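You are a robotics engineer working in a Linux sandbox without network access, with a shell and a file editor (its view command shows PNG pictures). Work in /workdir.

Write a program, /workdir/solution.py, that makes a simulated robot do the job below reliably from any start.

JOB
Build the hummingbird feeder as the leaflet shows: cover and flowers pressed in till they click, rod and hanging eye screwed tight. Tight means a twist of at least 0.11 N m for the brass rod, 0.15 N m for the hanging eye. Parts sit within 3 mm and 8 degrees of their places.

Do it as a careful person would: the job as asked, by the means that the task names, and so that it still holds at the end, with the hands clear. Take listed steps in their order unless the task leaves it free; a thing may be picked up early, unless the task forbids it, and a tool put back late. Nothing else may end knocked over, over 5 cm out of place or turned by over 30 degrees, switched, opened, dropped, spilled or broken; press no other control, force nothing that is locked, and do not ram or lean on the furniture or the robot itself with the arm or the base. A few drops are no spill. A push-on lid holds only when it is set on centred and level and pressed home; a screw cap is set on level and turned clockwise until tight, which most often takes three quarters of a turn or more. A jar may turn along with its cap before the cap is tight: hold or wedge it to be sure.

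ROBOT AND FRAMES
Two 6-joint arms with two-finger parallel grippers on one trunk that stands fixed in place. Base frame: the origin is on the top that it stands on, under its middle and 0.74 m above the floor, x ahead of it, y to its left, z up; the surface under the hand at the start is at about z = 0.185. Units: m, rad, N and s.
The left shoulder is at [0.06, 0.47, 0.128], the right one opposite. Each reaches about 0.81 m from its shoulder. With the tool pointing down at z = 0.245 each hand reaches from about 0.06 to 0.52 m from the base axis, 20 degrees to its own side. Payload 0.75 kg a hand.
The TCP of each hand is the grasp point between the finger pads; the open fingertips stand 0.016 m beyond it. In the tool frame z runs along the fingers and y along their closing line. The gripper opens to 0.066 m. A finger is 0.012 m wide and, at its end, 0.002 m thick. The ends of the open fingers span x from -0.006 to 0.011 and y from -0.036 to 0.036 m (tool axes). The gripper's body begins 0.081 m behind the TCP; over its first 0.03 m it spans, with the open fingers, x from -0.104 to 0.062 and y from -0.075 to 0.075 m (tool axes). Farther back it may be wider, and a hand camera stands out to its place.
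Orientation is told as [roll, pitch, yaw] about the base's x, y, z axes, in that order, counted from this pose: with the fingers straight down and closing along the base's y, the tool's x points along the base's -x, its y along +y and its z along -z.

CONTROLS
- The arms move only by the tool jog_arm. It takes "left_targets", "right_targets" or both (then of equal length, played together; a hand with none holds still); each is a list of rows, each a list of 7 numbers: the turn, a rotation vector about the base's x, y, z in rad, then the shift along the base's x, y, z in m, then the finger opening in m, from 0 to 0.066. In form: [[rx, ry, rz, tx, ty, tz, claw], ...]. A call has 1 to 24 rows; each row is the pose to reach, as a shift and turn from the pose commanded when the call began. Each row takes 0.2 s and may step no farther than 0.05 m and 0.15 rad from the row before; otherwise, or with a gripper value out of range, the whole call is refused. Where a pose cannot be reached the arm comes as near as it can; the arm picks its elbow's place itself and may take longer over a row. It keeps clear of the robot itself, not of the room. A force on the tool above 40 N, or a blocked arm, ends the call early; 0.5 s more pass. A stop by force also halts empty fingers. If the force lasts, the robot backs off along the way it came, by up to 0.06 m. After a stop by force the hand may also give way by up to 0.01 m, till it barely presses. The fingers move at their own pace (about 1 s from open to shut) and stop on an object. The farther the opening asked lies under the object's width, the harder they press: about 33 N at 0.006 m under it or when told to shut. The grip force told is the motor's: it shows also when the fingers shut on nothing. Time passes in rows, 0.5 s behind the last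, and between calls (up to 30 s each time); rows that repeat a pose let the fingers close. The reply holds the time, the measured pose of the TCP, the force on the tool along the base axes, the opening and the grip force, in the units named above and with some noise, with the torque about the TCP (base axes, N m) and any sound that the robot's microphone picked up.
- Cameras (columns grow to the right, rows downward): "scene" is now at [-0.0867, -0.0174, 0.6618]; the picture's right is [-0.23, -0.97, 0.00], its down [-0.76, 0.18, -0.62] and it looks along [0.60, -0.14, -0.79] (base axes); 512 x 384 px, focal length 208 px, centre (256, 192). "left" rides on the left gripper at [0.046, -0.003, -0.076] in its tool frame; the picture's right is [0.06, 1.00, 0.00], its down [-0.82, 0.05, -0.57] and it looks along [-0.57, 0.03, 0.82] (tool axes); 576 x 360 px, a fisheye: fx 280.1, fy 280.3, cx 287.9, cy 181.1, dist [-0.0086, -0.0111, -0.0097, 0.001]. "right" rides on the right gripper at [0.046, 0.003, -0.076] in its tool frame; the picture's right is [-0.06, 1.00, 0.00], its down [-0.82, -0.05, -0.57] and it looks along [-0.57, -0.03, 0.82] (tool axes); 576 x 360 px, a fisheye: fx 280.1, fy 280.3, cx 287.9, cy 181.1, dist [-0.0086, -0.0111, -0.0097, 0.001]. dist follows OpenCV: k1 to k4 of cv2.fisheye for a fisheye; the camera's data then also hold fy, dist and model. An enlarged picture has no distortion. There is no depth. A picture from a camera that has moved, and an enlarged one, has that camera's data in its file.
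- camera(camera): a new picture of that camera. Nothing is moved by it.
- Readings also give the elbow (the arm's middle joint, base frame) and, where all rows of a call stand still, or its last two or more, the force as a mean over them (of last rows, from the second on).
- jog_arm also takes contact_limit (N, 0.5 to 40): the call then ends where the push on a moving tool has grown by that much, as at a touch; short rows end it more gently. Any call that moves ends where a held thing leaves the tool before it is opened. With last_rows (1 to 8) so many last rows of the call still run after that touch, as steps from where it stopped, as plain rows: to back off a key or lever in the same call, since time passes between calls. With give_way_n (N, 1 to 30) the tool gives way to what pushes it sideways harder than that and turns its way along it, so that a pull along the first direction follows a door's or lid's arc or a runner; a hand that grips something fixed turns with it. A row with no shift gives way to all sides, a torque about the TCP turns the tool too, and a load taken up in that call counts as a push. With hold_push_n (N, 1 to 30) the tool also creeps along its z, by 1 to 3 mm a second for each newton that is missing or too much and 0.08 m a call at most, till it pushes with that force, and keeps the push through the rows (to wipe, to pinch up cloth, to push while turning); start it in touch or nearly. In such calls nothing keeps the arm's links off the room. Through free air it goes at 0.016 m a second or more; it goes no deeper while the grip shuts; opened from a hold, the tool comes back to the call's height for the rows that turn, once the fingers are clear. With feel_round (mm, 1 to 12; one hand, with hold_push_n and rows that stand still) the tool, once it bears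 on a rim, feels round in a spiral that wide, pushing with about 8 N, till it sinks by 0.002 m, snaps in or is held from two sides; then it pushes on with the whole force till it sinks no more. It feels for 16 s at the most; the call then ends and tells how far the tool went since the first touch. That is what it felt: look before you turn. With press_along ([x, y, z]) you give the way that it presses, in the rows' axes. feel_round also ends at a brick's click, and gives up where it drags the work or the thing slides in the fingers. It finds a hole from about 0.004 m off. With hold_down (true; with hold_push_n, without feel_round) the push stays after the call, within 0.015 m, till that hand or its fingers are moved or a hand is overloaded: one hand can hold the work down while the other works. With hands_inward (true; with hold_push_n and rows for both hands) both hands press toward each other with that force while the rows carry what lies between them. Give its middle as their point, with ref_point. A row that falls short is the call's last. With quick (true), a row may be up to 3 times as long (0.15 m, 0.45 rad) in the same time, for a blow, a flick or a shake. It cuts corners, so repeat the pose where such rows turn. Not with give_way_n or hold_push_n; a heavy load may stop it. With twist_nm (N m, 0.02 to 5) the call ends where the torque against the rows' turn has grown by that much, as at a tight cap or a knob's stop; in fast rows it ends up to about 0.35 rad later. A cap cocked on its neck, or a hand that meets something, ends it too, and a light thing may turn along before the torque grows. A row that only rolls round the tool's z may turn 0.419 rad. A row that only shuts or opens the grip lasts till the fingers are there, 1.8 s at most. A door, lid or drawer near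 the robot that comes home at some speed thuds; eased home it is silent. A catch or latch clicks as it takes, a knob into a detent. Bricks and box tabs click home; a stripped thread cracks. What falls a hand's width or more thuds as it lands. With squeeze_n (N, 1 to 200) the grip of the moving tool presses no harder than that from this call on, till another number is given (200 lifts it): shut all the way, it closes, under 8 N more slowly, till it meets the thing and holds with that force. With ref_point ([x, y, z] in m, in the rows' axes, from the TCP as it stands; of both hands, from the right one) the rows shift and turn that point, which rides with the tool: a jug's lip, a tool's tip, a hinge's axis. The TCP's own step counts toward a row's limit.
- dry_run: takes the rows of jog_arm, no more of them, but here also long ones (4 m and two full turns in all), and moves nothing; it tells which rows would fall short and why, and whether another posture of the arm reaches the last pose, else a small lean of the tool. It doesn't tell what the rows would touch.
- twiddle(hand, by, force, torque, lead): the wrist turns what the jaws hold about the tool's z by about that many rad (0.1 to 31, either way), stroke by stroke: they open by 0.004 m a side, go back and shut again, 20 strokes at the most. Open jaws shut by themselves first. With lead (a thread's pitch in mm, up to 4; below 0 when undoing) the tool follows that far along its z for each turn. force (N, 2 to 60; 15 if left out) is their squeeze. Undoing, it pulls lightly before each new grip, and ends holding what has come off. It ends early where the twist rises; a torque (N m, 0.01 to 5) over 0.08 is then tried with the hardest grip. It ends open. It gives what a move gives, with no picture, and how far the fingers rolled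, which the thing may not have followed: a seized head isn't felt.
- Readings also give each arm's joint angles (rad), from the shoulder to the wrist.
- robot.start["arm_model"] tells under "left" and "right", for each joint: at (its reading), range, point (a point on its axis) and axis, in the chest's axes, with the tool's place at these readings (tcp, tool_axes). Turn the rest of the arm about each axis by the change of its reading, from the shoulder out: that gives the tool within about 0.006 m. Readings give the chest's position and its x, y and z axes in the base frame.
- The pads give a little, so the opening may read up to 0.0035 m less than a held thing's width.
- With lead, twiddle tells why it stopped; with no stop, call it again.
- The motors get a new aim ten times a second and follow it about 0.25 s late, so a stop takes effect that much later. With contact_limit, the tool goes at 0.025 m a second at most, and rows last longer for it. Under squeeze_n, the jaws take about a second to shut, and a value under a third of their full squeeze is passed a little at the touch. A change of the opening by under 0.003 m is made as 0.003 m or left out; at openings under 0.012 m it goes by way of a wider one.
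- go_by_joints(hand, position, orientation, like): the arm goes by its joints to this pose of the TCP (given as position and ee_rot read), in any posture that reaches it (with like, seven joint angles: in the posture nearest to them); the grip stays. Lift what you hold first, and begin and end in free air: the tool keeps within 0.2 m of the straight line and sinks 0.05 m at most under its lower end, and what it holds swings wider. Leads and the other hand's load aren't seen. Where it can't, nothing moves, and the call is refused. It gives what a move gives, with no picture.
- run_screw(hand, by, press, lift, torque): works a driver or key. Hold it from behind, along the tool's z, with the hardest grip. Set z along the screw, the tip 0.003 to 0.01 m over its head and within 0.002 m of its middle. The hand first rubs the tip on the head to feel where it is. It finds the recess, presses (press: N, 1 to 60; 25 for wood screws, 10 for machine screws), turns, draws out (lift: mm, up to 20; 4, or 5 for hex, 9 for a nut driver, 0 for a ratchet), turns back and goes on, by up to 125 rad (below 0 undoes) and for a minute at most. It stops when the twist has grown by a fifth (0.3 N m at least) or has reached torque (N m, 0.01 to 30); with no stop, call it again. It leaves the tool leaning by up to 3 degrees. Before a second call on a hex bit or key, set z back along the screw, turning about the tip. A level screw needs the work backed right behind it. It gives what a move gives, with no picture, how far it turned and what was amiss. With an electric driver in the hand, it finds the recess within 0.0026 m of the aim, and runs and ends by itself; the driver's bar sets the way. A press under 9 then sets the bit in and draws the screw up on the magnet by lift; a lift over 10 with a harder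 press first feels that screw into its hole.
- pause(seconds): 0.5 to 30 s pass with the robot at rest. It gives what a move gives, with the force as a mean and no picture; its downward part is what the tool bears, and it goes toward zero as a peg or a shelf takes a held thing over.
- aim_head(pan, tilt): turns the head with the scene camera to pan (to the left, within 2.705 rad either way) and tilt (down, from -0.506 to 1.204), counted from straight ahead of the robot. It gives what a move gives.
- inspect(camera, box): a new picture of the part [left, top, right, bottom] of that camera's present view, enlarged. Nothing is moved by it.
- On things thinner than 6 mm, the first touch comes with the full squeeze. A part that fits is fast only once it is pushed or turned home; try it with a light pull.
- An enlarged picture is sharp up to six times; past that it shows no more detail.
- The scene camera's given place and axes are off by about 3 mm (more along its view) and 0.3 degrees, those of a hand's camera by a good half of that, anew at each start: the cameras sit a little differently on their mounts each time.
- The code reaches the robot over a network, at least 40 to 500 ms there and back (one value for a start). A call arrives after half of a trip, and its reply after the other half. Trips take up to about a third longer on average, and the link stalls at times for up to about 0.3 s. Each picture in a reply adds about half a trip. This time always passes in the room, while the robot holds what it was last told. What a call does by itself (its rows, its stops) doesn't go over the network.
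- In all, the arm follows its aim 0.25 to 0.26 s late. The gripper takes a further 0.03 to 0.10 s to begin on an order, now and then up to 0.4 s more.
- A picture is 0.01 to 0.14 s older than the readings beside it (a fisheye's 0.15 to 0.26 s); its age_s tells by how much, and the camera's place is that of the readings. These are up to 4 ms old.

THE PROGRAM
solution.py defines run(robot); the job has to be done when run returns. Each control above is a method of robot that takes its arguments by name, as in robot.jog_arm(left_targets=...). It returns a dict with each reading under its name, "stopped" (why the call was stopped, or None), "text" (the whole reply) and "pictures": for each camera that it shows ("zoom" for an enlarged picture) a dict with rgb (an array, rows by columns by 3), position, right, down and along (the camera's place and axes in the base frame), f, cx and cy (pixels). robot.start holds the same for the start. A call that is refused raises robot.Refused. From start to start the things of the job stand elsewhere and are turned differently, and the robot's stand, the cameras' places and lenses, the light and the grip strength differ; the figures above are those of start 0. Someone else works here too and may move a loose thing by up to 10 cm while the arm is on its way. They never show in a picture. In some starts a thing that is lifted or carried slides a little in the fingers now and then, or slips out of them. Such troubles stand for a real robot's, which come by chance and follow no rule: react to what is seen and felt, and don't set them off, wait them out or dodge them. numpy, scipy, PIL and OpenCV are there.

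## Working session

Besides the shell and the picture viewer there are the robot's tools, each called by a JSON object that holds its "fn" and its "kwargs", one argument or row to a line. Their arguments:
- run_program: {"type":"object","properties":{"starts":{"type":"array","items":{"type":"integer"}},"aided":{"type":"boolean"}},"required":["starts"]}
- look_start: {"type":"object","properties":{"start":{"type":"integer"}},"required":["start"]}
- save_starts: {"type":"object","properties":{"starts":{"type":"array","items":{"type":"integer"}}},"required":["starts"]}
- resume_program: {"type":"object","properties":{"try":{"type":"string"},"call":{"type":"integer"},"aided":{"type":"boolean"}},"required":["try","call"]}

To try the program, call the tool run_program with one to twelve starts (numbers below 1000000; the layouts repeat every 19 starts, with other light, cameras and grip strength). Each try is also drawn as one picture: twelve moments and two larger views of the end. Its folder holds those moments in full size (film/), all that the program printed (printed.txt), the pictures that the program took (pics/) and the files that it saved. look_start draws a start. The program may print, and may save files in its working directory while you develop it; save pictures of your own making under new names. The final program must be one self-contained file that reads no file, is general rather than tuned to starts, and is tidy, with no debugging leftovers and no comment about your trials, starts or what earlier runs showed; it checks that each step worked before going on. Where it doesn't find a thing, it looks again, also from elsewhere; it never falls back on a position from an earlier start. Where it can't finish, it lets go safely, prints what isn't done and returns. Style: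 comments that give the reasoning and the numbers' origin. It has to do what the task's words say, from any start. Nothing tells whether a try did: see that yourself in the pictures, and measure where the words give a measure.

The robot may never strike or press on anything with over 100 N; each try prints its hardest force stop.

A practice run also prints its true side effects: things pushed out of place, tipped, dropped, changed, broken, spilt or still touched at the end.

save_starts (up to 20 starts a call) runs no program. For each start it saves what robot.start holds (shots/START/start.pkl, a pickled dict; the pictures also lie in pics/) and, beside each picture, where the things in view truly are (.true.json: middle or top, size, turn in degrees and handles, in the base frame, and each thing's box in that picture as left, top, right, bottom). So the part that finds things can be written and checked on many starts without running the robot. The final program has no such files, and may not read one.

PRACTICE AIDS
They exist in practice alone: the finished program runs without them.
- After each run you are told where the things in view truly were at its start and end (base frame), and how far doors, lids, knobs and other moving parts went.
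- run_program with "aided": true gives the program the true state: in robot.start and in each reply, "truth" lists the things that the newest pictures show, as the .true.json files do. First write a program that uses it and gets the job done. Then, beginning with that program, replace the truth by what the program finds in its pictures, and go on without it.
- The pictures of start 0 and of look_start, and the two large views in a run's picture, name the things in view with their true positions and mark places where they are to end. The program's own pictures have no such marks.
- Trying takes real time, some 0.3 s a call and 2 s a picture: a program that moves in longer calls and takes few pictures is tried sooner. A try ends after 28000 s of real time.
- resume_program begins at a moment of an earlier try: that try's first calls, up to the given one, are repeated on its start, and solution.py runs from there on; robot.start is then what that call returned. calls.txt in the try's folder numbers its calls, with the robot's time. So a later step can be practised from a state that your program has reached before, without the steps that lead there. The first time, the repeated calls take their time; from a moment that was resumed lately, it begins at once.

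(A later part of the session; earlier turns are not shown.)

```bash
cd /workdir && cat src/d_bench.py
```

```text
# ----------------------------------------------------------------------------------------------
# The bench: what lies where, how to look at it, and how to move and grip among it.
# ----------------------------------------------------------------------------------------------

# For each part: the width that the fingers shut on, and how high above its foot their ends are.
# The rod's 12 mm keep its top 6 mm short of the gripper's body.
HOLDS = {BASIN: (16, 39), RING: (6, 16), COVER: (34, 16.5), FLOWER: (27, 11.5), ROD: (22, 12), MOAT: (48, 9),
         EYE: (22, 7)}
# How far a small part leans when it has fallen over, from the rims that it then rests on.
FALLEN = {FLOWER: (53, 90, 180), ROD: (91.5,), EYE: (90,), MOAT: (90, 180)}
# How high above their feet the wide parts may hold one up: on the cover's top, or inside the ring's wire.
LEDGES = {COVER: 12, RING: 19}
# Parts match by 0.7 to 0.95, and the best of a whole table's other things by about 0.6. A fit that
# is some mm off gets to 0.55, but to only 0.35 for the cover with its flowers, whose creases are faint.
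GOOD, SURE, LIKELY, LIKELY_GROUP = 0.75, 0.65, 0.57, 0.45
# How a held part may have swung, in degrees about the tool's axes: most parts about the line
# between the pads, the ring about its wire, or round the fingers as they shut on its curve.
SWINGS = [(0, y, 0) for y in (0, 8, -8, 16, -16, 26, -26, 38, -38)]
RING_SWINGS = [(x, 0, z) for x in (0, 5, -5, 10, -10, 16, -16) for z in (0, 6, -6)]
SLIDES = 0, 4, 8, 13, -4  # And how far it may have slid down, or been pushed up.
TRAY = 5.0  # The trays' floors lie this far above the table.
NOWHERE = np.array([0, 0, -1e3])  # The place of a part that hasn't been seen yet.


class Part:
    """A part stands by itself, or rides on a base and is then placed in that one's frame."""

    def __init__(self, shape, place):
        self.shape, self.base, self.local, self.fast = shape, None, place, False

    @property
    def pose(self):
        return self.base.pose @ self.local if self.base else self.local

    @pose.setter
    def pose(self, place):
        self.local = inverse(self.base.pose) @ place if self.base else place

    @property
    def place(self):
        return self.pose[:3, 3]

    @property
    def middle(self):
        return carry(self.pose, self.shape.middle)

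    @property
    def seen(self):
        return self.place[2] > NOWHERE[2]

    def ride(self, base, seat, fast=False):
        """Puts the part on its seat in the base's frame, with the spin that it has."""
        self.local = pose(seat, upright(inverse(base.pose) @ self.pose)[:3, :3])
        self.base, self.fast = base, fast


def heading_of(a):
    return np.arctan2(a[1, 0], a[0, 0])


def at_rest(shape, place):
    """A part that stands is level, whatever the camera's small errors make of it. A wide one shows
    its lean well enough to tell that it rests on a tray's rim."""
    return upright(place) if lean_of(place) < (2 if shape.radius > 50 else 12) * DEG else place


def lowest(shape, place):
    return carry(place, shape.points)[:, 2].min()


def holds(shape):
    """Ways to hold a part: a cost, and the tool's pose in the part's frame. One that has fallen over
    may need any tilt, also a negative one, which puts the camera on the tool's upper side."""
    tilts = np.arange(-172.5, 181, 7.5) if shape in FALLEN else np.arange(0, 61, 7.5)
    for tilt, degrees in itertools.product(tilts * DEG, range(0, 360, 15)):
        # The pads touch 4 mm from their ends, which is 12 mm beyond the TCP. A tilted finger
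        # has a corner lower than that, so it grips higher.
        height = HOLDS[shape][1] + 4 + 4 * abs(np.sin(tilt)) * np.clip(2 * np.cos(tilt), -1, 1)
        angle, cost = degrees * DEG, abs(tilt) + 2 * (tilt < 0)
        if shape is RING:
            # By the wire, midway between two spokes.
            for side in (1, -1) if degrees % 90 == 45 and tilt < 0.3 else ():
                wire_at = (96.1 * np.cos(angle), 96.1 * np.sin(angle), height)
                yield cost, pose(wire_at, tool_axes(angle + side * np.pi / 2, tilt)) @ pose((0, 0, -12))
        # The eye's ring must lie along the fingers, unless these come from the side and pass under it.
        elif not (shape is EYE and degrees % 180 and abs(tilt) < 0.9):
            # Between its petals a flower has two of them on each finger, and can't rock. They are 8 mm
            # apart, so they must be near the middle of the finger's end, which lies at x = 2.
            cost += 0.5 * (shape is FLOWER and degrees % 60 != 0)
            yield cost, pose((0, 0, height), tool_axes(angle, tilt)) @ pose((-1.5 * (shape is FLOWER), 0, -12))


def shut_on(arm, part):
    """Whether the fingers stand as on the part's hold. The pads give by up to 3.5 mm."""
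    width = HOLDS[part.shape][0]
    return abs(arm.width - width) < min(4.5, 0.6 * width)


def laid(shape, heading, lean, spot):
    """A part on a floor with its middle over the spot, leaning so many degrees toward the heading.
    The eye's ring then lies level."""
    axes = Rotation.from_euler("ZYZ", [heading, lean * DEG, np.pi / 2 * (shape is EYE)]).as_matrix()
    return pose(spot - axes @ shape.middle * (1, 1, 0) - UP * lowest(shape, pose(axes=axes)), axes)


def resting(shape, fallen, floor=TRAY, heading=0.0):
    """How a part may lie over the origin. A wide one doesn't fall over, but may land on something."""
    standing = spun(pose((0, 0, floor)), heading)
    if shape not in FALLEN:
        return variations(shape, standing, (0, 12, 24, 36), ticks(0.3, 0.11, 2)) if fallen else [standing]
    guesses = [standing]
    for lean in FALLEN[shape] if fallen else ():
        headings = ticks(np.pi, 8 / shape.size, 20) if lean < 180 else [0]
        guesses += [laid(shape, heading, lean, UP * floor) for heading in headings]
    return [varied for guess in guesses for varied in spins(shape, guess, 6)]


class Bench:
    def __init__(self, robot):
        self.robot = robot
        self.arms = Arm(robot, "left"), Arm(robot, "right")
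        self.head = robot.start["pictures"]["scene"]
        self.parts = [Part(shape, pose(NOWHERE)) for shape in (BASIN, RING, COVER, *[FLOWER] * 3, ROD, MOAT, EYE)]
        self.missing = list(self.parts)
        self.middle, self.near_edge, self.attempt = None, -1e3, 0
        # The head's pole stands on the origin, on a foot of 55 mm radius.
        top = camera_pose(self.head)[:3, 3]
        self.pole = np.vstack([circle(55, 40)[::4, :3]]
                              + [circle(30, 0)[::5, :3] + top * z / top[2] for z in range(50, 400, 25)])

    def part(self, shape):
        return next(part for part in self.parts if part.shape is shape)

    def other(self, arm):
        return self.arms[arm is self.arms[0]]

    @property
    def known(self):
        return [part for part in self.parts if part not in self.missing and part.base not in self.missing]

    # ---- Looking ----

    def zoom(self, arm, point, radius):
        """An enlarged picture round a point, by an arm's camera or, with None, by the head's."""
        data = self.robot.start["pictures"][arm.side] if arm else self.head
        local = carry(inverse(arm.tool @ arm.mount if arm else camera_pose(data)), point)
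        # Under 60 mm of radius, a millimetre would be more pixels than a fit can bridge.
        angle, wide = np.arccos(local[2] / norm(local)), np.arctan(max(radius, 60) / norm(local))
        # A fisheye's pixels go with the angle off its axis, a plain camera's with the tangent.
        off, half = (angle, wide) if arm else (np.tan(min(angle, 1.3)), wide / np.cos(min(angle, 1.0)) ** 1.5)
        size = np.array(np.shape(data["rgb"])[1::-1])
        side = int(np.clip(2 * data["f"] * half, 96, size.min()))
        corner = np.clip([data["cx"], data["cy"]] + data["f"] * off * unit(local[:2]) - side / 2, 0, size - side)
        box = [int(v) + extra for extra in (0, side) for v in corner]
        reply = self.robot.inspect(camera=arm.side if arm else "scene", box=box)
        picture = Picture(reply["pictures"]["zoom"], arm, [])
        if arm:
            arm.joints = picture.joints
            arm.clicked |= "snap" in reply["text"]
            picture.screens = [(block, arm.mount) for block in gripper_blocks(arm.width, 1.5)[:2]]
        else:
            picture.screens = [(block, inverse(hand.tool) @ picture.pose)
                               for hand in self.arms for block in gripper_blocks(hand.width, 5)]
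        return picture

    def whole(self, part):
        """The shape of a part with all that is fast to it."""
        members = [(other.shape, other.local) for other in self.parts if other.base is part and other.fast]
        return Group([(part.shape, np.eye(4))] + members) if members else part.shape

    def others(self, part):
        return [(other.shape, other.pose) for other in self.known if other is not part
                and not (other.base is part and other.fast) and norm(other.place - part.place) < 200]

    def sight_of(self, part, picture, reach, doubt, any_spin=False, guesses=None):
        """The sight of a part near where it is thought to be."""
        return locate(self.whole(part), picture, guesses or [part.pose], reach, doubt, self.others(part), any_spin)

    def expect(self, part, sight):
        if sight.match < (LIKELY if sight.shape is part.shape else LIKELY_GROUP):
            raise Trouble(f"the {part.shape.name} isn't where it should be", part)
        return sight

    def measure(self, part, *where, **how):
        return self.expect(part, self.sight_of(part, *where, **how))

    def look(self, arm, part, reach, afresh=False):
        """Measures a part that is at rest, with a hand's camera. Afresh, it may also have been spun or
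        have fallen over; upside down, a flower or the moat cup looks much as it does upright."""
        shape, picture = part.shape, self.zoom(arm, part.middle, 1.1 * part.shape.size + reach)
        sights = [self.sight_of(part, picture, reach, picture.doubt(part.pose, reach), afresh)]
        if sights[0].match < SURE:
            # It may have landed on something, or lie aslant.
            sights.append(self.sight_of(part, picture, 25, (25, 20, 0.2), True))
        if afresh and shape in FALLEN and max(sight.match for sight in sights) < GOOD:
            sights += [sight for sight in scan(shape, picture, part.middle, 0, resting(shape, True), self.others(part))
                       if norm((carry(sight.pose, shape.middle) - part.middle)[:2]) < 20]
        sight = max(sights, key=lambda sight: sight.match)
        self.expect(part, sight)
        if shape.radius > 50 and sight.match > GOOD:
            arm.calibrate(sight)
        part.pose = at_rest(shape, sight.pose)
        return sight

    def aim_head(self, point):
        way = point - camera_pose(self.head)[:3, 3]
        self.robot.aim_head(pan=0.0, tilt=float(min(np.arctan2(-way[2], way[0]), 1.2)))
        self.head = self.robot.camera(camera="scene")["pictures"]["scene"]

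    def find_middle(self):
        """The red parts show even in the wide picture, and tell how far ahead the work lies."""
        self.aim_head(np.array([350.0, 0, 0]))
        picture = Picture(self.head, None, [])
        camera, rays = picture.pose, picture.rays(np.argwhere(colour_mask(picture.rgb, "red").T))
        rays = rays[rays[:, 2] < -1]
        spots = camera[:3, 3] + rays * ((15 - camera[2, 3]) / rays[:, 2:])
        spots = spots[(abs(spots[:, 0] - 300) < 450) & (abs(spots[:, 1]) < 550)]
        if not len(spots):
            raise Trouble("no red part is in view")
        self.middle = np.array([np.median(spots[:, 0]) + 70, 0, 0])
        self.aim_head(self.middle)

    def find_leaflet(self):
        """It stands just behind the parts. Where it is out of the head's view, it is out of the elbows' way."""
        self.near_edge = min([self.middle[0] - 60] + [part.place[0] for part in self.known]) - 120
        guesses = [spun(pose((self.near_edge - 115, 0, 0)), angle) for angle in ticks(0.13, 0.03, 3)]
        sight = locate(LEAFLET, Picture(self.head, None, []), guesses, 160, (100, 0.1, 0.001))
        if sight.match > LIKELY_GROUP:
            for arm in self.arms:
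                arm.board = carry(sight.pose, BOARD[:, :3])

    def in_line(self, sight):
        """Whether a small part shows just where a known one does, whose edges it may be made of."""
        eye = sight.picture.pose[:3, 3]
        ray = unit(carry(sight.pose, sight.shape.middle) - eye)
        return any(norm(np.cross(carry(other.pose, UP * z) - eye, ray)) < other.shape.radius + 6
                   for other in self.known if max(other.shape.radius, sight.shape.radius) < 50
                   for z in np.linspace(0, other.shape.height, 9))

    def search(self, views, fallen=False):
        """Seeks the missing parts in these pictures, each given with the square that it covers."""
        for part in sorted(self.missing, key=lambda part: -part.shape.size):
            alike = [other for other in self.missing if other.shape is part.shape]
            if alike[:1] != [part]:
                continue
            shape, others, sights = self.whole(part), [(other.shape, other.pose) for other in self.known], []
            floor = TRAY - min([0] + [other.local[2, 3] for other in self.parts if other.base is part])
            for picture, middle, reach in views:
                squares, doubt = [(middle, reach, floor)], None
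                if fallen and part.shape in FALLEN:
                    # A small part may have lodged on a wide one, and then leans by some degrees more.
                    doubt = 5, 10, 0.2
                    squares += [(place[:3, 3], 80, place[2, 3] + LEDGES[other])
                                for other, place in others if other in LEDGES]
                for middle, reach, height in squares:
                    # Spins count from the old heading, so that a flower stays in its own port.
                    guesses = resting(part.shape, fallen, height, heading_of(part.pose))
                    sights += scan(shape, picture, middle, reach, guesses, others, doubt)
            for sight in sorted(sights, key=lambda s: -s.match * s.shown ** 0.2):
                if alike and sight.match > SURE and sight.shown > 0.5 and not self.in_line(sight):
                    alike[-1].pose = at_rest(part.shape, sight.pose)
                    self.missing.remove(alike.pop())

    def search_by_head(self):
        if self.missing:
            spots = [self.middle + (0, y, 0) for y in (-270, 0, 270)]
            views = [(self.zoom(None, spot, 210), spot, 250) for spot in spots]
            self.search(views)

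    def free_arm(self, place):
        return min(self.arms, key=lambda arm: (bool(arm.held), arm.distance_to(place)))

    def look_again(self, part):
        """A part may have stayed where it was, and only have shown badly from one side."""
        self.missing.remove(part)
        try:
            found = self.view(self.free_arm(part.place), part).match > SURE
        except Trouble:
            found = False
        if not found:
            self.missing.append(part)

    def search_by_hands(self):
        """Small parts, and fallen ones, show better from near by. The fingers leave a strip of about
        200 mm in view, so the hands sweep the table in strips, from where the part was lost on."""
        strips = [self.middle + (0, y, 0) for y in (220, 380, 540, 70, -70, -220, -380, -540)]
        while self.missing and strips:
            if self.missing[0].seen:
                strips.sort(key=lambda strip: abs(strip[1] - self.missing[0].place[1]))
            strip = strips.pop(0)
            arm = self.free_arm(strip)
            self.park(self.other(arm))
            try:
                self.face(arm, strip + (20, 0, 0), 320)
            except Trouble:
                continue
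            views = [(self.zoom(arm, spot, 135), spot, 80) for spot in (strip + (90, 0, 0), strip - (90, 0, 0))]
            self.search(views)
            self.search(views, fallen=True)
        if self.missing:
            raise Trouble("can't find the " + ", ".join(part.shape.name for part in self.missing))

    # ---- Moving ----

    def clearance(self, arm, tools, width, gripped=None, floor=TRAY):
        """The least gap, over these poses, between all things and the gripper with its load. With
        a gripped part, the gripper alone counts, and that part doesn't."""
        part = gripped or arm.held
        load = [other for other in self.parts if part and part in (other, other.base)]
        blocks = gripper_blocks(width)
        if not gripped:
            blocks += [Block(carry(arm.grip @ inverse(part.pose) @ other.pose, other.shape.hull)) for other in load]
        corners = np.vstack([block.corners for block in blocks])
        points = np.vstack([self.pole] + [carry(other.pose, other.shape.points) for other in self.known
                                          if other is not gripped and (gripped or other not in load)])
        # A part that is missing may stand anywhere.
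        floor += max((other.shape.height for other in self.missing), default=0)
        head, least = camera_pose(self.head)[:3, 3], 1e3
        for tool in tools:
            local = carry(inverse(tool), points)
            x, y, z = carry(tool, corners).T
            # The leaflet stands under the head's line of sight to the near edge of the parts.
            leaflet = x - self.near_edge - (head[0] - self.near_edge) * z / head[2]
            # From 600 mm to the side on, there may be a top at z = 185 with dishes on it.
            walls = np.r_[leaflet[z < 290], 600 - abs(y[z < 240])]
            least = min(least, z.min() - floor, walls.min(initial=1e3), *(block.gap(local) for block in blocks))
        return least

    def travel(self, arm, goal, speed=170.0):
        """Goes up, across and down, no higher than it takes to pass 15 mm clear of everything."""
        start = arm.tool
        for height in min(start[2, 3], goal[2, 3]) + np.arange(0, 330, 15):
            ends = [arm.within_reach(shifted(end, UP * max(0, height - end[2, 3]))) for end in (start, goal)]
            across = np.linspace(*(arm.backward(end) for end in ends), 16)
            if self.clearance(arm, map(arm.forward, across), max(arm.width, arm.opening)) > 15:
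                break
        else:
            raise Trouble(f"the {arm.side} arm has no free way")
        arm.follow(arm.line(start, ends[0], speed) + arm.swing(*ends, speed) + arm.line(ends[1], goal, speed))
        arm.jump(goal)

    def park(self, arm):
        """Out of the head's view and of the other arm's way."""
        place = arm.shoulder * (1, 0.96, 0) + (270, 0, 260)
        if norm(arm.tool[:3, 3] - place) > 40:
            self.travel(arm, pose(place, tool_axes(arm.heading_to(place), 0.2)), 220)

    def face(self, arm, point, distance, part=None):
        """Takes a hand's camera to where it has a point in the open space before the fingers.
        Each new attempt at a step looks from another side."""
        sides = np.roll((0, 0.5, -0.5, 1.0, -1.0), -self.attempt)
        for further, aside, tilt in itertools.product((0, 40, 80, 140), sides, (0, 0.2, 0.4, 0.6, 0.8, 1.0)):
            axes = tool_axes(arm.heading_to(point) + aside, tilt)
            # 30 degrees off the tool's z, the point is about in the middle of the picture.
            tool = pose(point - axes @ (arm.mount[:3, 3] + (distance + further) * np.array([-0.5, 0, 0.866])), axes)
            if arm.reaches(tool) and self.clearance(arm, [tool], OPEN) > 22:
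                arm.opening = OPEN
                return self.travel(arm, tool)
        raise Trouble(f"the {arm.side} hand can't get near enough to look", part)

    def view(self, arm, part):
        if part in self.missing:
            raise Trouble(f"the {part.shape.name} hasn't been found")
        self.park(self.other(arm))
        self.face(arm, part.middle, max(140, 2.7 * part.shape.size), part)
        return self.look(arm, part, 25, afresh=True)

    # ---- Gripping ----

    def crowding(self, arm, part, place, hold):
        """A cost for fingers that come near other things, shut on the part or opened from it."""
        tools, width = [place @ hold, shifted(place @ hold, UP * 20)], HOLDS[part.shape][0]
        gap = min(self.clearance(arm, tools, min(opening, OPEN), part, min(TRAY, lowest(part.shape, place)))
                  for opening in (width, width + 16))
        # A plan keeps 1 mm more, as the part is never gripped just as planned.
        return 0.1 * max(0, 6 - gap) if gap > (0.5 if arm.held else 1.5) else np.inf

    def placing(self, arm, part, seat, hold, rise):
        """The best spin of a seat for this hold, and its cost. It must be reached from above too."""
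        options, best, spare = [], (np.inf, None), 0.7 if arm.held else 1.0
        for angle in np.arange(0, 360, 10) * DEG:
            tool = spun(seat, angle) @ hold
            if tool[2, 2] < -0.4 and arm.reaches(tool, spare) and arm.reaches(shifted(tool, UP * rise), spare / 2):
                # With one of the cover's ports toward the arm, the boss hides neither of the others.
                ports = 1 + np.cos(3 * (heading_of(spun(seat, angle)) - arm.heading_to(seat[:3, 3])))
                options.append((arm.strain(tool) + 0.5 * ports * (part.shape is COVER), angle))
        for cost, angle in sorted(options):
            if cost < best[0]:
                best = min(best, (cost + self.crowding(arm, part, spun(seat, angle), hold), angle), key=lambda b: b[0])
        return best

    def plan_hold(self, arm, part, place, seat, rise):
        """The easiest hold with which the part can be taken from the place and put on the seat, or None.
        The fingers come down from above, so they had best close on a level line."""
        options = [(cost + arm.strain(tool) + 2 * abs(tool[2, 1]), hold) for cost, hold in holds(part.shape)
                   if (tool := place @ hold)[2, 2] < -0.4 and abs(tool[2, 1]) < 0.4 and arm.reaches(tool)]
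        best = np.inf, None
        for cost, hold in sorted(options, key=lambda option: option[0]):
            if cost < best[0]:
                cost += self.crowding(arm, part, place, hold)
            if cost < best[0]:
                best = min(best, (cost + self.placing(arm, part, seat, hold, rise)[0], hold), key=lambda b: b[0])
        return best[1]

    def grasp(self, arm, part, hold):
        self.travel(arm, shifted(part.pose @ hold, UP * 30))
        self.look(arm, part, 8)
        arm.opening = min(HOLDS[part.shape][0] + 16, OPEN)
        arm.move(shifted(part.pose @ hold, UP * 24), 30)
        arm.move(shifted(part.pose @ hold, UP), 40)
        arm.settle(part.pose @ hold)
        arm.grip, arm.source = inverse(arm.tool) @ part.pose, part.pose
        arm.shut()
        if not shut_on(arm, part):
            raise Trouble(f"the fingers didn't shut on the {part.shape.name}", part)
        arm.held = part
        arm.move(arm.within_reach(shifted(arm.tool, UP * 30)), 50)
        self.check_grip(arm)

    def check_grip(self, arm, picture=None):
        """Measures how the part sits in the fingers now. It may have swung about the pads, or slid."""
        part = arm.held
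        picture = picture or self.zoom(arm, carry(arm.tool @ arm.grip, part.shape.middle), 1.2 * part.shape.size + 12)
        part.pose = picture.tool @ arm.grip
        # Where few edges show, a free fit wanders. Only a clearly better one proves a move.
        best = fit(self.whole(part), picture, part.pose, (0.003, 0.003, 1e-4), self.others(part))
        moved = [shifted(picture.tool @ turned(arm.grip, np.array(swing) * DEG, 12 * UP), -UP * slide)
                 for swing in (RING_SWINGS if part.shape is RING else SWINGS) for slide in SLIDES]
        for guesses, reach, doubt in ((moved[:1], 4, (4, 4, 0.04)), (moved, 8, (4, 3, 0.03))):
            sight = self.sight_of(part, picture, reach, doubt, guesses=guesses)
            best = sight if sight.match > best.match + 0.05 else best
            if best.match > GOOD:
                break
        part.pose = self.expect(part, best).pose
        arm.grip = arm.mount @ best.local
        # Where a nut slips away, the fingers catch the ring or the shaft above it, which then swings.
        if not shut_on(arm, part):
            raise Trouble(f"the {part.shape.name} has slid off its hold")

    def release(self, arm):
        arm.held.pose, arm.held = at_rest(arm.held.shape, arm.tool @ arm.grip), None
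        arm.relax(arm.width + 16)
```

```bash
cd /workdir && cat src/a_core.py src/c_arm.py; cat ed.py; diff -r src src_048 | head -80
```

```text
"""Builds the hummingbird feeder in the leaflet's order: perch ring over the basin, cover pressed on,
three flowers pressed in, rod screwed tight, moat cup on its collar, eye screwed tight.

Each part is found by fitting its edges to enlarged pictures. The arms' readings are some degrees off,
so a held part and its seat are measured by the same hand camera, and the error drops out. Push fits are
checked by their click, threads by a light pull and by the twist, loose parts by a look. A step that
fails is tried again, after a new search for whatever was moved or has slipped away.
"""
import itertools

import cv2
import numpy as np
from scipy.spatial import ConvexHull
from scipy.spatial.transform import Rotation

# ----------------------------------------------------------------------------------------------
# Poses: 4 x 4 matrices in the base frame. Lengths are millimetres; only the calls use metres.
# ----------------------------------------------------------------------------------------------

UP = np.array([0.0, 0.0, 1.0])
FINGERS_DOWN = np.diag([-1.0, 1.0, -1.0])
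DEG = np.pi / 180


class Trouble(Exception):
    """A step did not work as it should. lost is a part that has to be sought again."""

    def __init__(self, text, lost=None):
        super().__init__(text)
        self.lost = lost


def norm(v):
    return float(np.linalg.norm(v))


def unit(v):
    return v / (np.linalg.norm(v, axis=-1, keepdims=True) + 1e-12)


def turn(vector):
    return Rotation.from_rotvec(vector).as_matrix()


def turn_between(a, b):
    """The least rotation vector that takes the unit vector a to b."""
    return unit(np.cross(a, b)) * np.arccos(np.clip(a @ b, -1, 1))


def pose(place=(0, 0, 0), axes=np.eye(3)):
    result = np.eye(4)
    result[:3, :3], result[:3, 3] = axes, place
    return result


def inverse(a):
    return pose(-a[:3, :3].T @ a[:3, 3], a[:3, :3].T)


def carry(a, points):
    return np.asarray(points, float) @ a[:3, :3].T + a[:3, 3]


def shifted(a, by):
    return pose(a[:3, 3] + by, a[:3, :3])


def turned(a, vector, about):
    return pose(about + turn(vector) @ (a[:3, 3] - about), turn(vector) @ a[:3, :3])


def spun(a, angle):
    return a @ pose(axes=turn(UP * angle))


def difference(a, b):
    """The shift and the rotation vector that lead from pose a to pose b."""
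    return b[:3, 3] - a[:3, 3], Rotation.from_matrix(b[:3, :3] @ a[:3, :3].T).as_rotvec()


def between(a, b, share):
    shift, vector = difference(a, b)
    return pose(a[:3, 3] + share * shift, turn(share * vector) @ a[:3, :3])


def lean_of(a):
    """The angle between a part's axis and the vertical."""
    return float(np.arccos(np.clip(a[2, 2], -1, 1)))


def upright(a):
    """The same place and heading, with the axis set vertical."""
    return turned(a, turn_between(a[:3, 2], UP), a[:3, 3])


def tool_axes(heading, tilt):
    """The tool with its fingers tilted from straight down toward the heading, camera behind."""
    return Rotation.from_euler("ZY", [heading, -tilt]).as_matrix() @ FINGERS_DOWN


def camera_pose(data):
    return pose(1000 * np.asarray(data["position"], float),
                Rotation.from_matrix(np.array([data["right"], data["down"], data["along"]]).T).as_matrix())


# ----------------------------------------------------------------------------------------------
# The arms. Joints here: waist, upper arm's elevation, elbow's bend, forearm roll, wrist pitch,
# wrist roll.
# ----------------------------------------------------------------------------------------------

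OPEN = 66.0
WRIST_TO_TOOL = np.array([[0.0, 0, 1], [0, 1, 0], [-1, 0, 0]])
# A joint rests SAG short of its command under the arm's weight, and friction lets it stop up to
# SLACK to either side of that (rad): the middle and half the gap of where it stops coming from
# above and from below. The shoulder's grow with the wrist's reach, by the second row for each metre.
SAG = np.array([[0.0, -3, -5.5, 0, 0, 0], [0, 57, 0, 0, 0, 0]]) * 1e-3
SLACK = np.array([[2.5, 6, 7, 1.5, 2.8, 3], [0, 29, 0, 0, 0, 0]]) * 1e-3
# N m a radian, from the torque readings while the tool is pressed on the table.
STIFFNESS = np.array([150.0, 300, 450, 63, 200, 30])
# The ranges of arm_model in these joints. The elbow stays bent and the wrist unstraightened,
# as the arm loses a freedom there.
LOWEST = np.array([-3.0, 0.17, 0.2, -2.9, 0.15, -3.0])
HIGHEST = np.array([3.0, 3.1, 2.85, 2.9, 2.17, 3.0])
# Kept free in plans, for the joints' offsets (up to 6 degrees) and for later corrections.
SPARE = np.array([0.1, 0.08, 0.28, 0.2, 0.12, 0.15])


class Arm:
    """One arm. Poses given to it and told by it are true ones, as far as it is calibrated."""

    def __init__(self, robot, side):
        self.robot, self.side = robot, side
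        start = robot.start
        model = start["arm_model"][side]
        points = 1000 * np.array(model["point"] + [model["tcp"]])
        self.shoulder = points[1] + 1000 * np.array(start["chest position"])
        self.links = [norm(points[b] - points[a]) for a, b in ((1, 3), (3, 5), (5, 7))]
        self.offset, self.bias = np.zeros(6), np.zeros(6)
        self.opening, self.in_step, self.board = OPEN, False, np.zeros((0, 3))
        self.held, self.grip, self.source, self.clicked = None, None, None, False
        self.take(start)
        self.command = self.joints
        self.mount = inverse(self.forward(self.joints)) @ camera_pose(start["pictures"][side])
        # The joints' zeros may each be some degrees off, but in such a way that the TCP is
        # only some millimetres off.
        rates = self.rates(np.array([0.0, 1.1, 1.3, 0.0, 1.3, 0.0]))[:3]
        self.certainty = np.diag(1 / (np.array([1.5, 1.5, 2, 3, 3, 3]) * DEG) ** 2) + rates.T @ rates / 4.0 ** 2

    def forward(self, joints):
        waist, upper, bend = joints[:3]
        angles = np.array([upper, upper - bend])
        out, up = self.links[:2] @ np.cos(angles), self.links[:2] @ np.sin(angles)
        axes = (Rotation.from_euler("ZY", [waist, bend - upper])
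                * Rotation.from_euler("XYX", joints[3:])).as_matrix() @ WRIST_TO_TOOL
        return pose(self.shoulder + [out * np.cos(waist), out * np.sin(waist), up] + self.links[2] * axes[:, 2], axes)

    def backward(self, tool):
        first, second, hand = self.links
        wrist = tool[:3, 3] - hand * tool[:3, 2] - self.shoulder
        waist = np.arctan2(wrist[1], wrist[0])
        bend = np.arccos(np.clip((wrist @ wrist - first ** 2 - second ** 2) / (2 * first * second), -1, 1))
        upper = (np.arctan2(wrist[2], norm(wrist[:2]))
                 + np.arctan2(second * np.sin(bend), first + second * np.cos(bend)))
        m = Rotation.from_euler("ZY", [waist, bend - upper]).as_matrix().T @ tool[:3, :3] @ WRIST_TO_TOOL.T
        return np.array([waist, upper, bend, np.arctan2(m[1, 0], -m[2, 0]),
                         np.arccos(np.clip(m[0, 0], -1, 1)), np.arctan2(m[0, 1], m[0, 2])])

    def rates(self, joints):
        """The tool's shift and turn for each radian of each joint."""
        here = self.forward(joints)
        return np.array([np.concatenate(difference(here, self.forward(joints + step)))
                         for step in 1e-6 * np.eye(6)]).T * 1e6

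    def reaches(self, tool, spare=1.0):
        joints = self.backward(tool)
        return (np.all(joints - self.offset > LOWEST + spare * SPARE)
                and np.all(joints - self.offset < HIGHEST - spare * SPARE) and self.elbow_room(joints) > 15 * spare)

    def elbow_room(self, joints):
        """The gap between the leaflet's board and the links, taken as rows of balls. The upper arm
        runs 0.2 rad above the line to the elbow and then hooks down to it."""
        upper, lower = joints[1], joints[1] - joints[2]
        above, to_elbow, onward = (np.array([np.cos(joints[0]) * np.cos(a), np.sin(joints[0]) * np.cos(a), np.sin(a)])
                                   for a in (upper + 0.2, upper, lower))
        lengths = np.linspace(0, 300, 11)
        elbow = self.shoulder + self.links[0] * to_elbow
        balls = np.vstack([self.shoulder + np.outer(lengths, above), elbow + np.outer(lengths, onward)])
        radii = np.r_[[35] * 11, 65, [45] * 10]
        return (np.linalg.norm(balls[:, None] - self.board, axis=2) - radii[:, None]).min(initial=1e3)

    def strain(self, tool):
        """A cost for a rolled wrist and a stretched elbow, which make small moves inexact. With the
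        elbow bent by under 0.65 rad, friction alone can read as the 40 N that stop a move."""
        joints = self.backward(tool)
        return 4 * max(0, 0.9 - joints[2]) ** 2 + 0.3 * joints[3] ** 2 + 0.08 * joints[5] ** 2

    def within_reach(self, tool):
        """The pose, drawn toward the shoulder as far as needed."""
        for _ in range(60):
            if self.backward(tool)[2] > LOWEST[2] + 0.1:
                break
            tool = shifted(tool, 5 * unit((self.shoulder - tool[:3, 3]) * (1, 1, 0)))
        return tool

    def heading_to(self, place):
        return np.arctan2(place[1] - self.shoulder[1], place[0] - self.shoulder[0])

    def distance_to(self, place):
        return norm(place[:2] - self.shoulder[:2])

    @property
    def tool(self):
        return self.forward(self.joints + self.offset)

    def command_for(self, joints, way=0):
        """The command under which joints that turn this way stop at these readings."""
        reach = self.links[0] * np.cos(joints[1]) + self.links[1] * np.cos(joints[1] - joints[2])
        return joints + self.bias + (1, max(reach, 200) / 1000) @ (SAG + way * SLACK)

    def take(self, reply):
        """Takes over the readings of a reply."""
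        axes = Rotation.from_euler("xyz", reply[self.side + "_ee_rot"]).as_matrix() @ FINGERS_DOWN
        self.joints = self.backward(pose(1000 * np.array(reply[self.side + "_position"]), axes))
        self.width = 1000 * reply[self.side + "_gripper_width"]
        self.force = np.array(reply[self.side + "_contact_force"])
        self.clicked |= "snap" in reply["text"]
        self.reply = reply

    def calibrate(self, sight):
        """Learns the joints' offsets from a level part: it seems to lean as the camera does. One
        that leans far more than they can account for really does."""
        rows = self.rates(sight.picture.joints + self.offset)[3:5]
        errors = turn_between(sight.pose[:3, 2], UP)[:2]
        noise = 9 * sight.spread[3:5, 3:5] + np.eye(2) * (0.2 * DEG) ** 2
        # The offsets drift a little with posture and load, so old sights fade.
        spread = np.linalg.inv(self.certainty) + np.eye(6) * (0.02 * DEG) ** 2
        if errors @ np.linalg.solve(rows @ spread @ rows.T + noise, errors) > 25:
            return
        self.certainty = np.linalg.inv(spread) + rows.T @ np.linalg.solve(noise, rows)
        self.offset = self.offset + np.linalg.solve(self.certainty, rows.T @ np.linalg.solve(noise, errors))

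    def jump(self, goal):
        """Rows count from the last command, which no reading tells, and which a stop of either
        arm shifts. This move gives it outright. If it is refused, rows still do, only less exactly."""
        joints = self.backward(goal) - self.offset
        command = self.command_for(joints, np.sign(np.round(joints - self.joints, 2)))
        sent = self.forward(command)
        angles = Rotation.from_matrix(sent[:3, :3] @ FINGERS_DOWN).as_euler("xyz")
        try:
            self.take(self.robot.go_by_joints(hand=self.side, position=(sent[:3, 3] / 1000).tolist(),
                                              orientation=angles.tolist(),
                                              like=list(self.reply[self.side + "_joint angles"])))
            self.command, self.in_step = command, True
        except self.robot.Refused:
            self.move(goal)

    def send(self, commands, rest=0, **options):
        """Plays joint commands, and then so many rows at rest. Gives why it was stopped, if it was."""
        path = [self.command]
        for a, b in zip([self.command, *commands], commands):
            # A row may step 50 mm and 0.15 rad, or 0.419 rad if it only rolls.
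            most = 0.135 if any((b - a)[:5]) else 0.4
            steps = [self.rates(joints) @ (b - a) for joints in (a, b)]
            count = max(max(norm(step[:3]) / 45, norm(step[3:]) / most) for step in steps)
            path += list(np.linspace(a, b, int(count) + 2)[1:])
        path += path[-1:] * rest
        for first in range(0, len(path) - 1, 24):
            piece, rows = path[first:first + 25], []
            for joints in piece[1:]:
                shift, vector = difference(self.forward(piece[0]), self.forward(joints))
                rows.append([float(v) for v in (*vector, *shift / 1000, self.opening / 1000)])
            self.take(self.robot.jog_arm(**{self.side + "_targets": rows}, **options))
            self.command = piece[-1]
            if self.reply["stopped"]:
                self.command, self.in_step = self.joints, False
                break
        return self.reply["stopped"]

    def follow(self, route, touching=False):
        """Runs through joint readings. A joint that is to turn gets its slack added at once, so
        that all set off together. One that isn't rests in the middle of it, where it stays put."""
        ways = np.diff([self.joints, *route], axis=0)
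        ways = np.sign(ways) * (abs(ways) > 2e-4)
        if self.send([self.command_for(joints, way) for joints, way in zip(route, ways)], 1):
            raise Trouble(f"the {self.side} arm was stopped: {self.reply['stopped']}")
        miss = (route[-1] - self.joints) * abs(ways[-1]) * (not touching)
        if self.in_step:
            # Each call lands some mrad off by chance, so only a share of the miss is believed.
            self.bias = self.bias + 0.2 * np.clip(miss, -0.01, 0.01)
        else:
            self.command = self.command - miss

    def line(self, start, goal, speed):
        """The joint readings, row by row, of a straight line at the speed in mm a second."""
        shift, vector = difference(start, goal)
        count = int(np.ceil(max(norm(shift) / (0.2 * speed), norm(vector) / 0.12) - 1e-3))
        return [self.backward(between(start, goal, (i + 1) / count)) - self.offset for i in range(count)]

    def swing(self, start, goal, speed):
        """The same for a move in which all joints turn evenly."""
        count = max(len(self.line(start, goal, speed)), 1)
        return list(np.linspace(self.backward(start), self.backward(goal), count + 1)[1:] - self.offset)

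    def move(self, goal, speed=120.0, touching=False):
        self.follow(self.line(self.tool, goal, speed) or [self.joints], touching)

    def steer(self, point, target):
        """The turns of shoulder, forearm and wrist that take a point of the tool to the target.
        The shoulder gives the height, the other two the place; they have the least slack."""
        step, free = np.zeros(6), [1, 3, 4]
        for _ in range(2):
            joints = self.joints + self.offset + step
            tool, rates = self.forward(joints), self.rates(joints)[:, free]
            rates = rates[:3] + np.cross(rates[3:].T, tool[:3, :3] @ point).T
            step[free] += np.linalg.lstsq(rates, target - carry(tool, point), rcond=0.02)[0]
        return step

    def aim(self, point, target, within):
        """Trims the wrist till the shoulder alone would take the point to the target."""
        for _ in range(5):
            step = self.steer(point, target) * (0, 0, 0, 1, 1, 0)
            step *= np.linalg.norm(self.rates(self.joints)[:2] * step, axis=0) > within
            if not any(step):
                break
            self.follow([self.joints + step])

    def dip(self, by, touching=True):
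        """Sinks by the shoulder alone. If that is held up, no other joint runs on sideways."""
        step = np.array([0, -by / self.rates(self.joints)[2, 1], 0, 0, 0, 0])
        self.follow([self.joints + step * share for share in np.linspace(0, 1, int(abs(by) / 5) + 2)[1:]], touching)

    def settle(self, goal, within=0.6):
        """Corrects by the readings till the TCP is at the goal. A dip lands 2 mm off by chance."""
        for _ in range(2):
            shift, vector = difference(self.tool, goal)
            if norm(shift[:2]) > 4 or norm(vector) > 1.5 * DEG:
                self.move(goal, 40)
        for _ in range(5):
            self.aim(np.zeros(3), goal[:3, 3], within)
            if abs(self.tool[2, 3] - goal[2, 3]) < 1.6:
                break
            self.dip(0.8 * (self.tool[2, 3] - goal[2, 3]), touching=False)

    def wiggle(self):
        """Shakes the fingers 2.5 mm to and fro, each way twice, and goes on pressing as before."""
        self.send([self.command + 0.012 * way * np.eye(6)[joint] for joint in (3, 4) for way in (1, 0, -1, 0) * 2], 1)

    def bearing(self, force):
        """How far the soft joints' commands must lie ahead to bear straight down with a force."""
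        return -force * self.rates(self.joints)[2] / 1000 / STIFFNESS

    def bear(self, force):
        """The reading holds the joints' friction too, which fades over some seconds of pressing."""
        for _ in range(5):
            if self.force[2] > force - 3:
                break
            self.send([self.command + self.bearing(min(force - self.force[2], 9))], 1)

    def press(self, most, step=4.0):
        """Presses harder and harder, till something clicks or the force is reached."""
        for _ in range(int(1.6 * most / step)):
            if self.clicked or self.force[2] > most or self.send([self.command + self.bearing(step)], 2):
                break

    def roll(self, to, step=0.39, sink=0.0, **options):
        """Turns the wrist alone, by steps of so many rad a row, sinking that many mm a turn."""
        by = to - self.command[5]
        change = np.linalg.solve(self.rates(self.joints), [0, 0, -sink * by / (2 * np.pi), 0, 0, 0])
        change[5] = by
        shares = np.linspace(0, 1, int(abs(by) / step) + 2)[1:]
        return self.send(list(self.command + np.outer(shares, change)), 1, **options)

    def twist(self, point, by, force):
        """Turns clockwise about the vertical through a point of the tool, bearing down."""
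        route = [self.backward(turned(self.tool, -UP * a, carry(self.tool, point))) - self.offset
                 for a in np.linspace(0, by, 7)[1:]]
        self.follow([joints + self.bearing(force) for joints in route], touching=True)

    def relax(self, opening=None):
        """Takes back whatever the command lies beyond a touch. Fingers that open meanwhile neither
        slide down what they held nor lift it."""
        self.opening = min(opening or self.opening, OPEN)
        self.send(list(np.linspace(self.command, self.command_for(self.joints), 4)[1:]), 3 if opening else 1)

    def shut(self):
        self.opening = 0.0
        self.send([self.command], 2)
def sub(p,*pairs):
    p='src/'+p if not p.startswith('src/') else p
    t=open(p).read()
    for a,b in pairs:
        assert t.count(a)==1,(p,a,t.count(a))
        t=t.replace(a,b)
    open(p,'w').write(t)
def cut(p,start,end,new):
    p='src/'+p;t=open(p).read()
    assert t.count(start)==1,(start,t.count(start))
    i=t.index(start);j=t.index(end,i+1) if end else len(t)
    open(p,'w').write(t[:i]+new+t[j:])
diff -r src/d_bench.py src_048/d_bench.py
95,100d94
< def shut_on(arm, part):
<     """Whether the fingers stand as on the part's hold. The pads give by up to 3.5 mm."""
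<     width = HOLDS[part.shape][0]
<     return abs(arm.width - width) < min(4.5, 0.6 * width)
< 
< 
407a402
>         width = HOLDS[part.shape][0]
410c405
<         arm.opening = min(HOLDS[part.shape][0] + 16, OPEN)
---
>         arm.opening = min(width + 16, OPEN)
416c411
<         if not shut_on(arm, part):
---
>         if abs(arm.width - width) > 4.5 or arm.width < 2.5:
438,440d432
<         # Where a nut slips away, the fingers catch the ring or the shaft above it, which then swings.
<         if not shut_on(arm, part):
<             raise Trouble(f"the {part.shape.name} has slid off its hold")
diff -r src/e_job.py src_048/e_job.py
17c17
< ATTEMPTS = 8
---
> ATTEMPTS = 6
380c380
<         height = HOLDS[part.shape][1] + 16
---
>         width, height = HOLDS[part.shape][0], HOLDS[part.shape][1] + 16
408c408
<             if not shut_on(arm, part):
---
>             if abs(arm.width - width) > 4.5:
430,431c430
<         # Empty fingers read 0, and on the eye's 4.3 mm wire they read at least 0.8.
<         if part and arm.width < 0.7:
---
>         if part and arm.width < 2.5:
```

```bash
cd /workdir && ls runs | tail -15; cat runs/051_start147/out.txt | tail -60 | cut -c1-220; cat lg.py
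```

```text
050_start136
050_start137
050_start143
051_start114
051_start133
051_start137
051_start141
051_start142
051_start144
051_start145
051_start146
051_start147
051_start148
051_start151
051_start156
 [493] sight_of hanging eye by right m0.86 s0.77 at [ 425.3 -294.8  187.6] moved [-0.2 -0.1  0.4] [ 0.3 -0.3  0. ]
 [493] sight_of cover by right m0.83 s0.83 at [ 428.9 -292.4   36.5] moved [0.9 0.8 0.5] [-0.2 -0.1 -0. ]
   495 aim r tilt3 [ 425.2 -294.5  212.8] [2.2 1.3] F [ 2.  1. -1.] Tz 0.01 roll -0.129 w 19.4 | 429 -293 183 y29.0 t3 | 432 -291 6 y-62.0 t0
   496 bring r tilt0 [ 428.9 -292.8  192.1] [-0.4 -0.1] F [-5. -2.  5.] Tz -0.04 roll -0.130 w 19.4 | 432 -291 163 y29.0 t0 | 432 -291 6 y-62.0 t0
   498 twist r tilt1 [ 428.2 -290.7  191.9] [-0.5  0.2] F [10.  6. 10.] Tz 0.1 roll 0.368 w 19.4 | 432 -291 163 y1.0 t0 | 432 -291 6 y-62.0 t0
 [500] sight_of cover by right m0.68 s0.81 at [ 429.3 -289.1   40.5] moved [0.4 3.3 2.2] [ 0.3 -0.5 -0. ]
   501 caught=True r tilt1 [ 428.  -289.2  192.2] [-0.4  0.5] F [-12.  -5.  -2.] Tz 0.01 roll 0.368 w 19.4 | 432 -290 163 y1.0 t0 | 432 -290 6 y-62.0 t0
== 10 at call 502
## 11 screw the eye tight call 502 t 793.5
 [505] sight_of cover by right m0.73 s0.86 at [ 435.8 -289.9   36.8] moved [6.9 2.5 0.4] [-0.1 -0.3 -0.3]
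   507 aim r tilt0 [ 434.8 -289.9  193.2] [-0.2  0.3] F [5. 3. 1.] Tz -0.06 roll -2.765 w 46.4 | 432 -290 6 y-62.0 t0
   509 aim r tilt0 [ 435.2 -290.   193.1] [-0.1  0.3] F [-4. -2. -6.] Tz -0.04 roll -2.765 w 46.4 | 432 -290 6 y-62.0 t0
   511 aim r tilt0 [ 435.7 -289.5  190.2] [-0.3  0.1] F [ 6.  2. -1.] Tz 0.02 roll -2.765 w 46.4 | 432 -290 6 y-62.0 t0
   517 roll r tilt1 [ 432.2 -285.6  188.9] [-0.7  0.6] F [ 1.  3. 15.] Tz 0.04 roll 1.590 w 20.2 | 433 -289 64 y103.0 t0 | 433 -290 162 y112.0 t0 | 433 -289 33 y59.0 t0
 [521] sight_of cover by right m0.74 s0.84 at [ 433.8 -292.8   36.8] moved [-2.  -2.9  0. ] [-0.2 -0.3 -0.2]
   522 aim r tilt0 [ 433.6 -293.   188.1] [ 0.1 -0.1] F [17.  9.  5.] Tz -0.07 roll -1.557 w 46.4 | 433 -289 6 y-62.0 t0
   528 roll r tilt1 [ 430.3 -287.3  187.3] [-0.   0.9] F [ 4.  6. 10.] Tz 0.08 roll 1.590 w 19.4 | 432 -292 64 y102.0 t1 | 431 -293 162 y-68.0 t1 | 433 -291 34 y58.0 t1
 [532] sight_of cover by right m0.74 s0.83 at [ 434.6 -294.5   37.5] moved [ 0.8 -1.7  0.7] [-0.2 -0.4 -1.1]
   536 aim r tilt0 [ 434.3 -293.   189.9] [0.2 0.1] F [ 6.  2. -0.] Tz -0.01 roll -1.556 w 46.4 | 433 -291 6 y-63.0 t0
   542 roll r tilt1 [ 432.1 -288.9  188.3] [-0.2  0.7] F [ 6.  4. 18.] Tz 0.02 roll 1.591 w 20.5 | 432 -292 64 y101.0 t0 | 432 -292 161 y112.0 t0 | 432 -292 33 y57.0 t0
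 [546] sight_of cover by right m0.75 s0.83 at [ 433.4 -295.4   36.8] moved [-1.2 -0.9 -0.7] [-0.2 -0.3 -0.1]
   549 aim r tilt0 [ 433.9 -293.2  186.5] [ 0.2 -0.4] F [4. 1. 1.] Tz 0.03 roll -1.549 w 45.4 | 432 -292 6 y-64.0 t0
   555 roll r tilt0 [ 432.7 -289.8  185.7] [-0.1  0.1] F [ 4.  5. 14.] Tz 0.01 roll 1.593 w 20.9 | 433 -292 64 y101.0 t0 | 432 -292 160 y-68.0 t0 | 433 -292 33 y57.0 t0
 [559] sight_of cover by right m0.76 s0.83 at [ 433.6 -295.7   37.1] moved [ 0.2 -0.3  0.3] [-0.2 -0.3 -0.1]
   561 aim r tilt1 [ 433.7 -292.4  186. ] [-0.1  0.7] F [-0.  0. -2.] Tz -0.06 roll -1.553 w 46.1 | 433 -292 6 y-64.0 t0
   565 roll r tilt1 [ 433.5 -290.9  185.4] [-0.   0.9] F [-6. -2. -0.] Tz 0.07 roll 1.589 w 20.9 | 433 -292 64 y100.0 t0 | 433 -292 160 y113.0 t0 | 433 -292 33 y56.0 t0
 [569] sight_of cover by right m0.76 s0.82 at [ 434.3 -296.3   36.5] moved [ 0.7 -0.7 -0.5] [-0.3 -0.4 -0.9]
   571 aim r tilt0 [ 434.6 -296.   186.1] [-0.1 -0.2] F [-2. -2. -4.] Tz 0.02 roll -1.551 w 46.1 | 433 -292 6 y-65.0 t0
   577 roll r tilt1 [ 431.6 -288.4  185.4] [-0.2  0.5] F [ 4.  6. 13.] Tz 0.08 roll 1.590 w 19.4 | 433 -294 64 y100.0 t1 | 433 -294 160 y-67.0 t1 | 434 -293 34 y56.0 t0
 [581] sight_of cover by right m0.75 s0.82 at [ 434.9 -296.8   37. ] moved [ 0.6 -0.5  0.4] [-0.  -0.4 -0.7]
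   583 aim r tilt0 [ 434.9 -296.4  185.7] [0.4 0. ] F [9. 5. 4.] Tz -0.02 roll -1.553 w 46.4 | 434 -293 6 y-65.0 t0
   587 roll r tilt1 [ 432.9 -291.3  185.7] [0.3 0.7] F [-4.  0.  1.] Tz 0.09 roll 1.592 w 20.2 | 434 -295 64 y98.0 t1 | 433 -296 160 y113.0 t1 | 435 -294 34 y54.0 t1
 [591] sight_of cover by right m0.76 s0.83 at [ 436.4 -297.1   37. ] moved [ 1.5 -0.3  0.1] [-0.1 -0.4 -2.1]
   594 aim r tilt0 [ 433.8 -296.5  186.4] [0.2 0.1] F [-0.  0. -1.] Tz 0.01 roll -1.553 w 46.4 | 435 -294 6 y-67.0 t0
   [600] jog_arm stopped in row 20 (right hand): the torque grew by the amount asked; the command 
   600 roll=stopped in r r tilt1 [ 431.  -293.   184.4] [-0.4  0.4] F [-4. -1. -1.] Tz -0.03 roll 0.331 w 20.2 | 435 -294 64 y97.0 t0 | 435 -294 159 y13.0 t0 | 435 -294 33 y53.0 t0
   602 roll r tilt1 [ 427.7 -288.3  182.9] [-0.7  0.5] F [-9. -2.  2.] Tz 0.25 roll 0.764 w 7.6 | 440 -293 64 y91.0 t1 | 441 -293 159 y6.0 t1 | 440 -294 34 y47.0 t1
   604 roll r tilt2 [ 430.1 -294.2  180.5] [-0.9 -1.3] F [-8. -5.  5.] Tz 0.3 roll 1.583 w 1.1 | 443 -311 64 y62.0 t0 | 443 -311 159 y-31.0 t0 | 444 -311 33 y18.0 t0
 [609] sight_of cover by right m0.21 s0.88 at [ 449.1 -284.4   36.7] moved [12.7 12.7 -0.3] [ 0.1 -0.  -9.6]
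Trying to screw the eye tight: the cover isn't where it should be.
!! recover cover call 609
## 11 screw the eye tight call 619 t 1005.2
 [623] sight_of cover by right m0.74 s0.82 at [ 463.9 -312.2   37. ] moved [ 0.7 -0.9  9.2] [-0.2 -0.4  0.3]
   623 aim r tilt0 [ 463.7 -311.1  182.8] [0.2 0.4] F [-16.  -6.  -5.] Tz -0.01 roll -1.262 w 46.1 | 464 -309 6 y-87.0 t0
   625 aim r tilt1 [ 463.1 -311.4  186.9] [0.3 0.5] F [-9. -3. -7.] Tz 0.04 roll -1.264 w 46.1 | 464 -309 6 y-87.0 t0
   [631] jog_arm stopped in row 3 (right hand): the torque grew by the amount asked; the commande 
   631 roll=stopped in r r tilt0 [ 463.  -313.4  185.9] [0.1 0.3] F [-2. -0.  0.] Tz 0.24 roll -1.232 w 23.8 | 462 -310 64 y74.0 t0 | 462 -310 159 y-24.0 t0 | 462 -310 33 y30.0 t0
   [634] jog_arm stopped in row 6 (right hand): the held thing left the tool; the commanded pose  
   634 roll=stopped in r r tilt0 [ 464.4 -319.5  184.8] [ 0.  -0.4] F [-3. -2. -2.] Tz -0.02 roll -0.800 w 0.0 | 465 -303 64 y63.0 t1 | 465 -303 159 y-35.0 t1 | 465 -304 34 y19.0 t0
Trying to screw the eye tight: the right arm was stopped: stopped in row 6 (right hand): the held thing left the tool; the commanded pose is now the measured one.
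!! recover None call 634
## 11 screw the eye tight call 641 t 1060.3
 [645] sight_of cover by right m0.75 s0.85 at [ 464.7 -307.5   36.5] moved [ 0.8  4.7 -0.5] [ -0.3  -0.4 -14.2]
   647 aim r tilt0 [ 464.8 -307.4  186. ] [-0.3 -0.2] F [-4. -2. -4.] Tz 0.02 roll -1.258 w 46.1 | 465 -304 6 y-101.0 t0
   [653] jog_arm stopped in row 3 (right hand): the torque grew by the amount asked; the commande 
   653 roll=stopped in r r tilt0 [ 464.8 -308.2  185.5] [-0.3 -0.1] F [2. 2. 2.] Tz -0.23 roll -1.206 w 19.8 | 464 -304 64 y65.0 t0 | 464 -304 159 y-40.0 t0 | 464 -304 33 y19.0 t0
   [657] jog_arm stopped in row 3 (right hand): the torque grew by the amount asked; the commande 
   657 roll=stopped in r r tilt1 [ 464.3 -308.8  185.7] [-0.5  0. ] F [-5. -2. -0.] Tz -0.21 roll -1.157 w 19.8 | 464 -304 64 y65.0 t0 | 464 -304 159 y-43.0 t0 | 464 -304 33 y19.0 t0
== 11 at call 660
The feeder is built.
"""lg.py run first last side names"""
import pickle,numpy as np,sys,glob
from scipy.spatial.transform import Rotation as R
np.set_printoptions(linewidth=200,suppress=True,precision=1)
side=sys.argv[4]
for e in pickle.load(open(glob.glob(f'runs/{sys.argv[1]}*/log.pkl')[0],'rb')):
    if e[1]=='jog_arm' and int(sys.argv[2])<=e[0]<=int(sys.argv[3]):
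        r=e[3];T=[t for t in r.get('truth',[]) if any(n in t['name'] for n in sys.argv[5:])]
        rows=e[2].get(side+'_targets')
        if not rows: continue
        print(e[0],len(rows),np.array(rows[-1][3:6])*1000,'->',np.array(r[side+'_position'])*1000,np.degrees(r[side+'_ee_rot']),'F',np.array(r[side+'_contact_force']).round(),'Tz',r[side+'_ft_torque'][2],'w%.1f'%(1000*r[side+'_gripper_width']),*['| %d %d %d y%s t%s'%(*np.array(t['centre'])*1000,t['yaw'],t.get('tilt')) for t in T],'STOP' if r['stopped'] else '')
```

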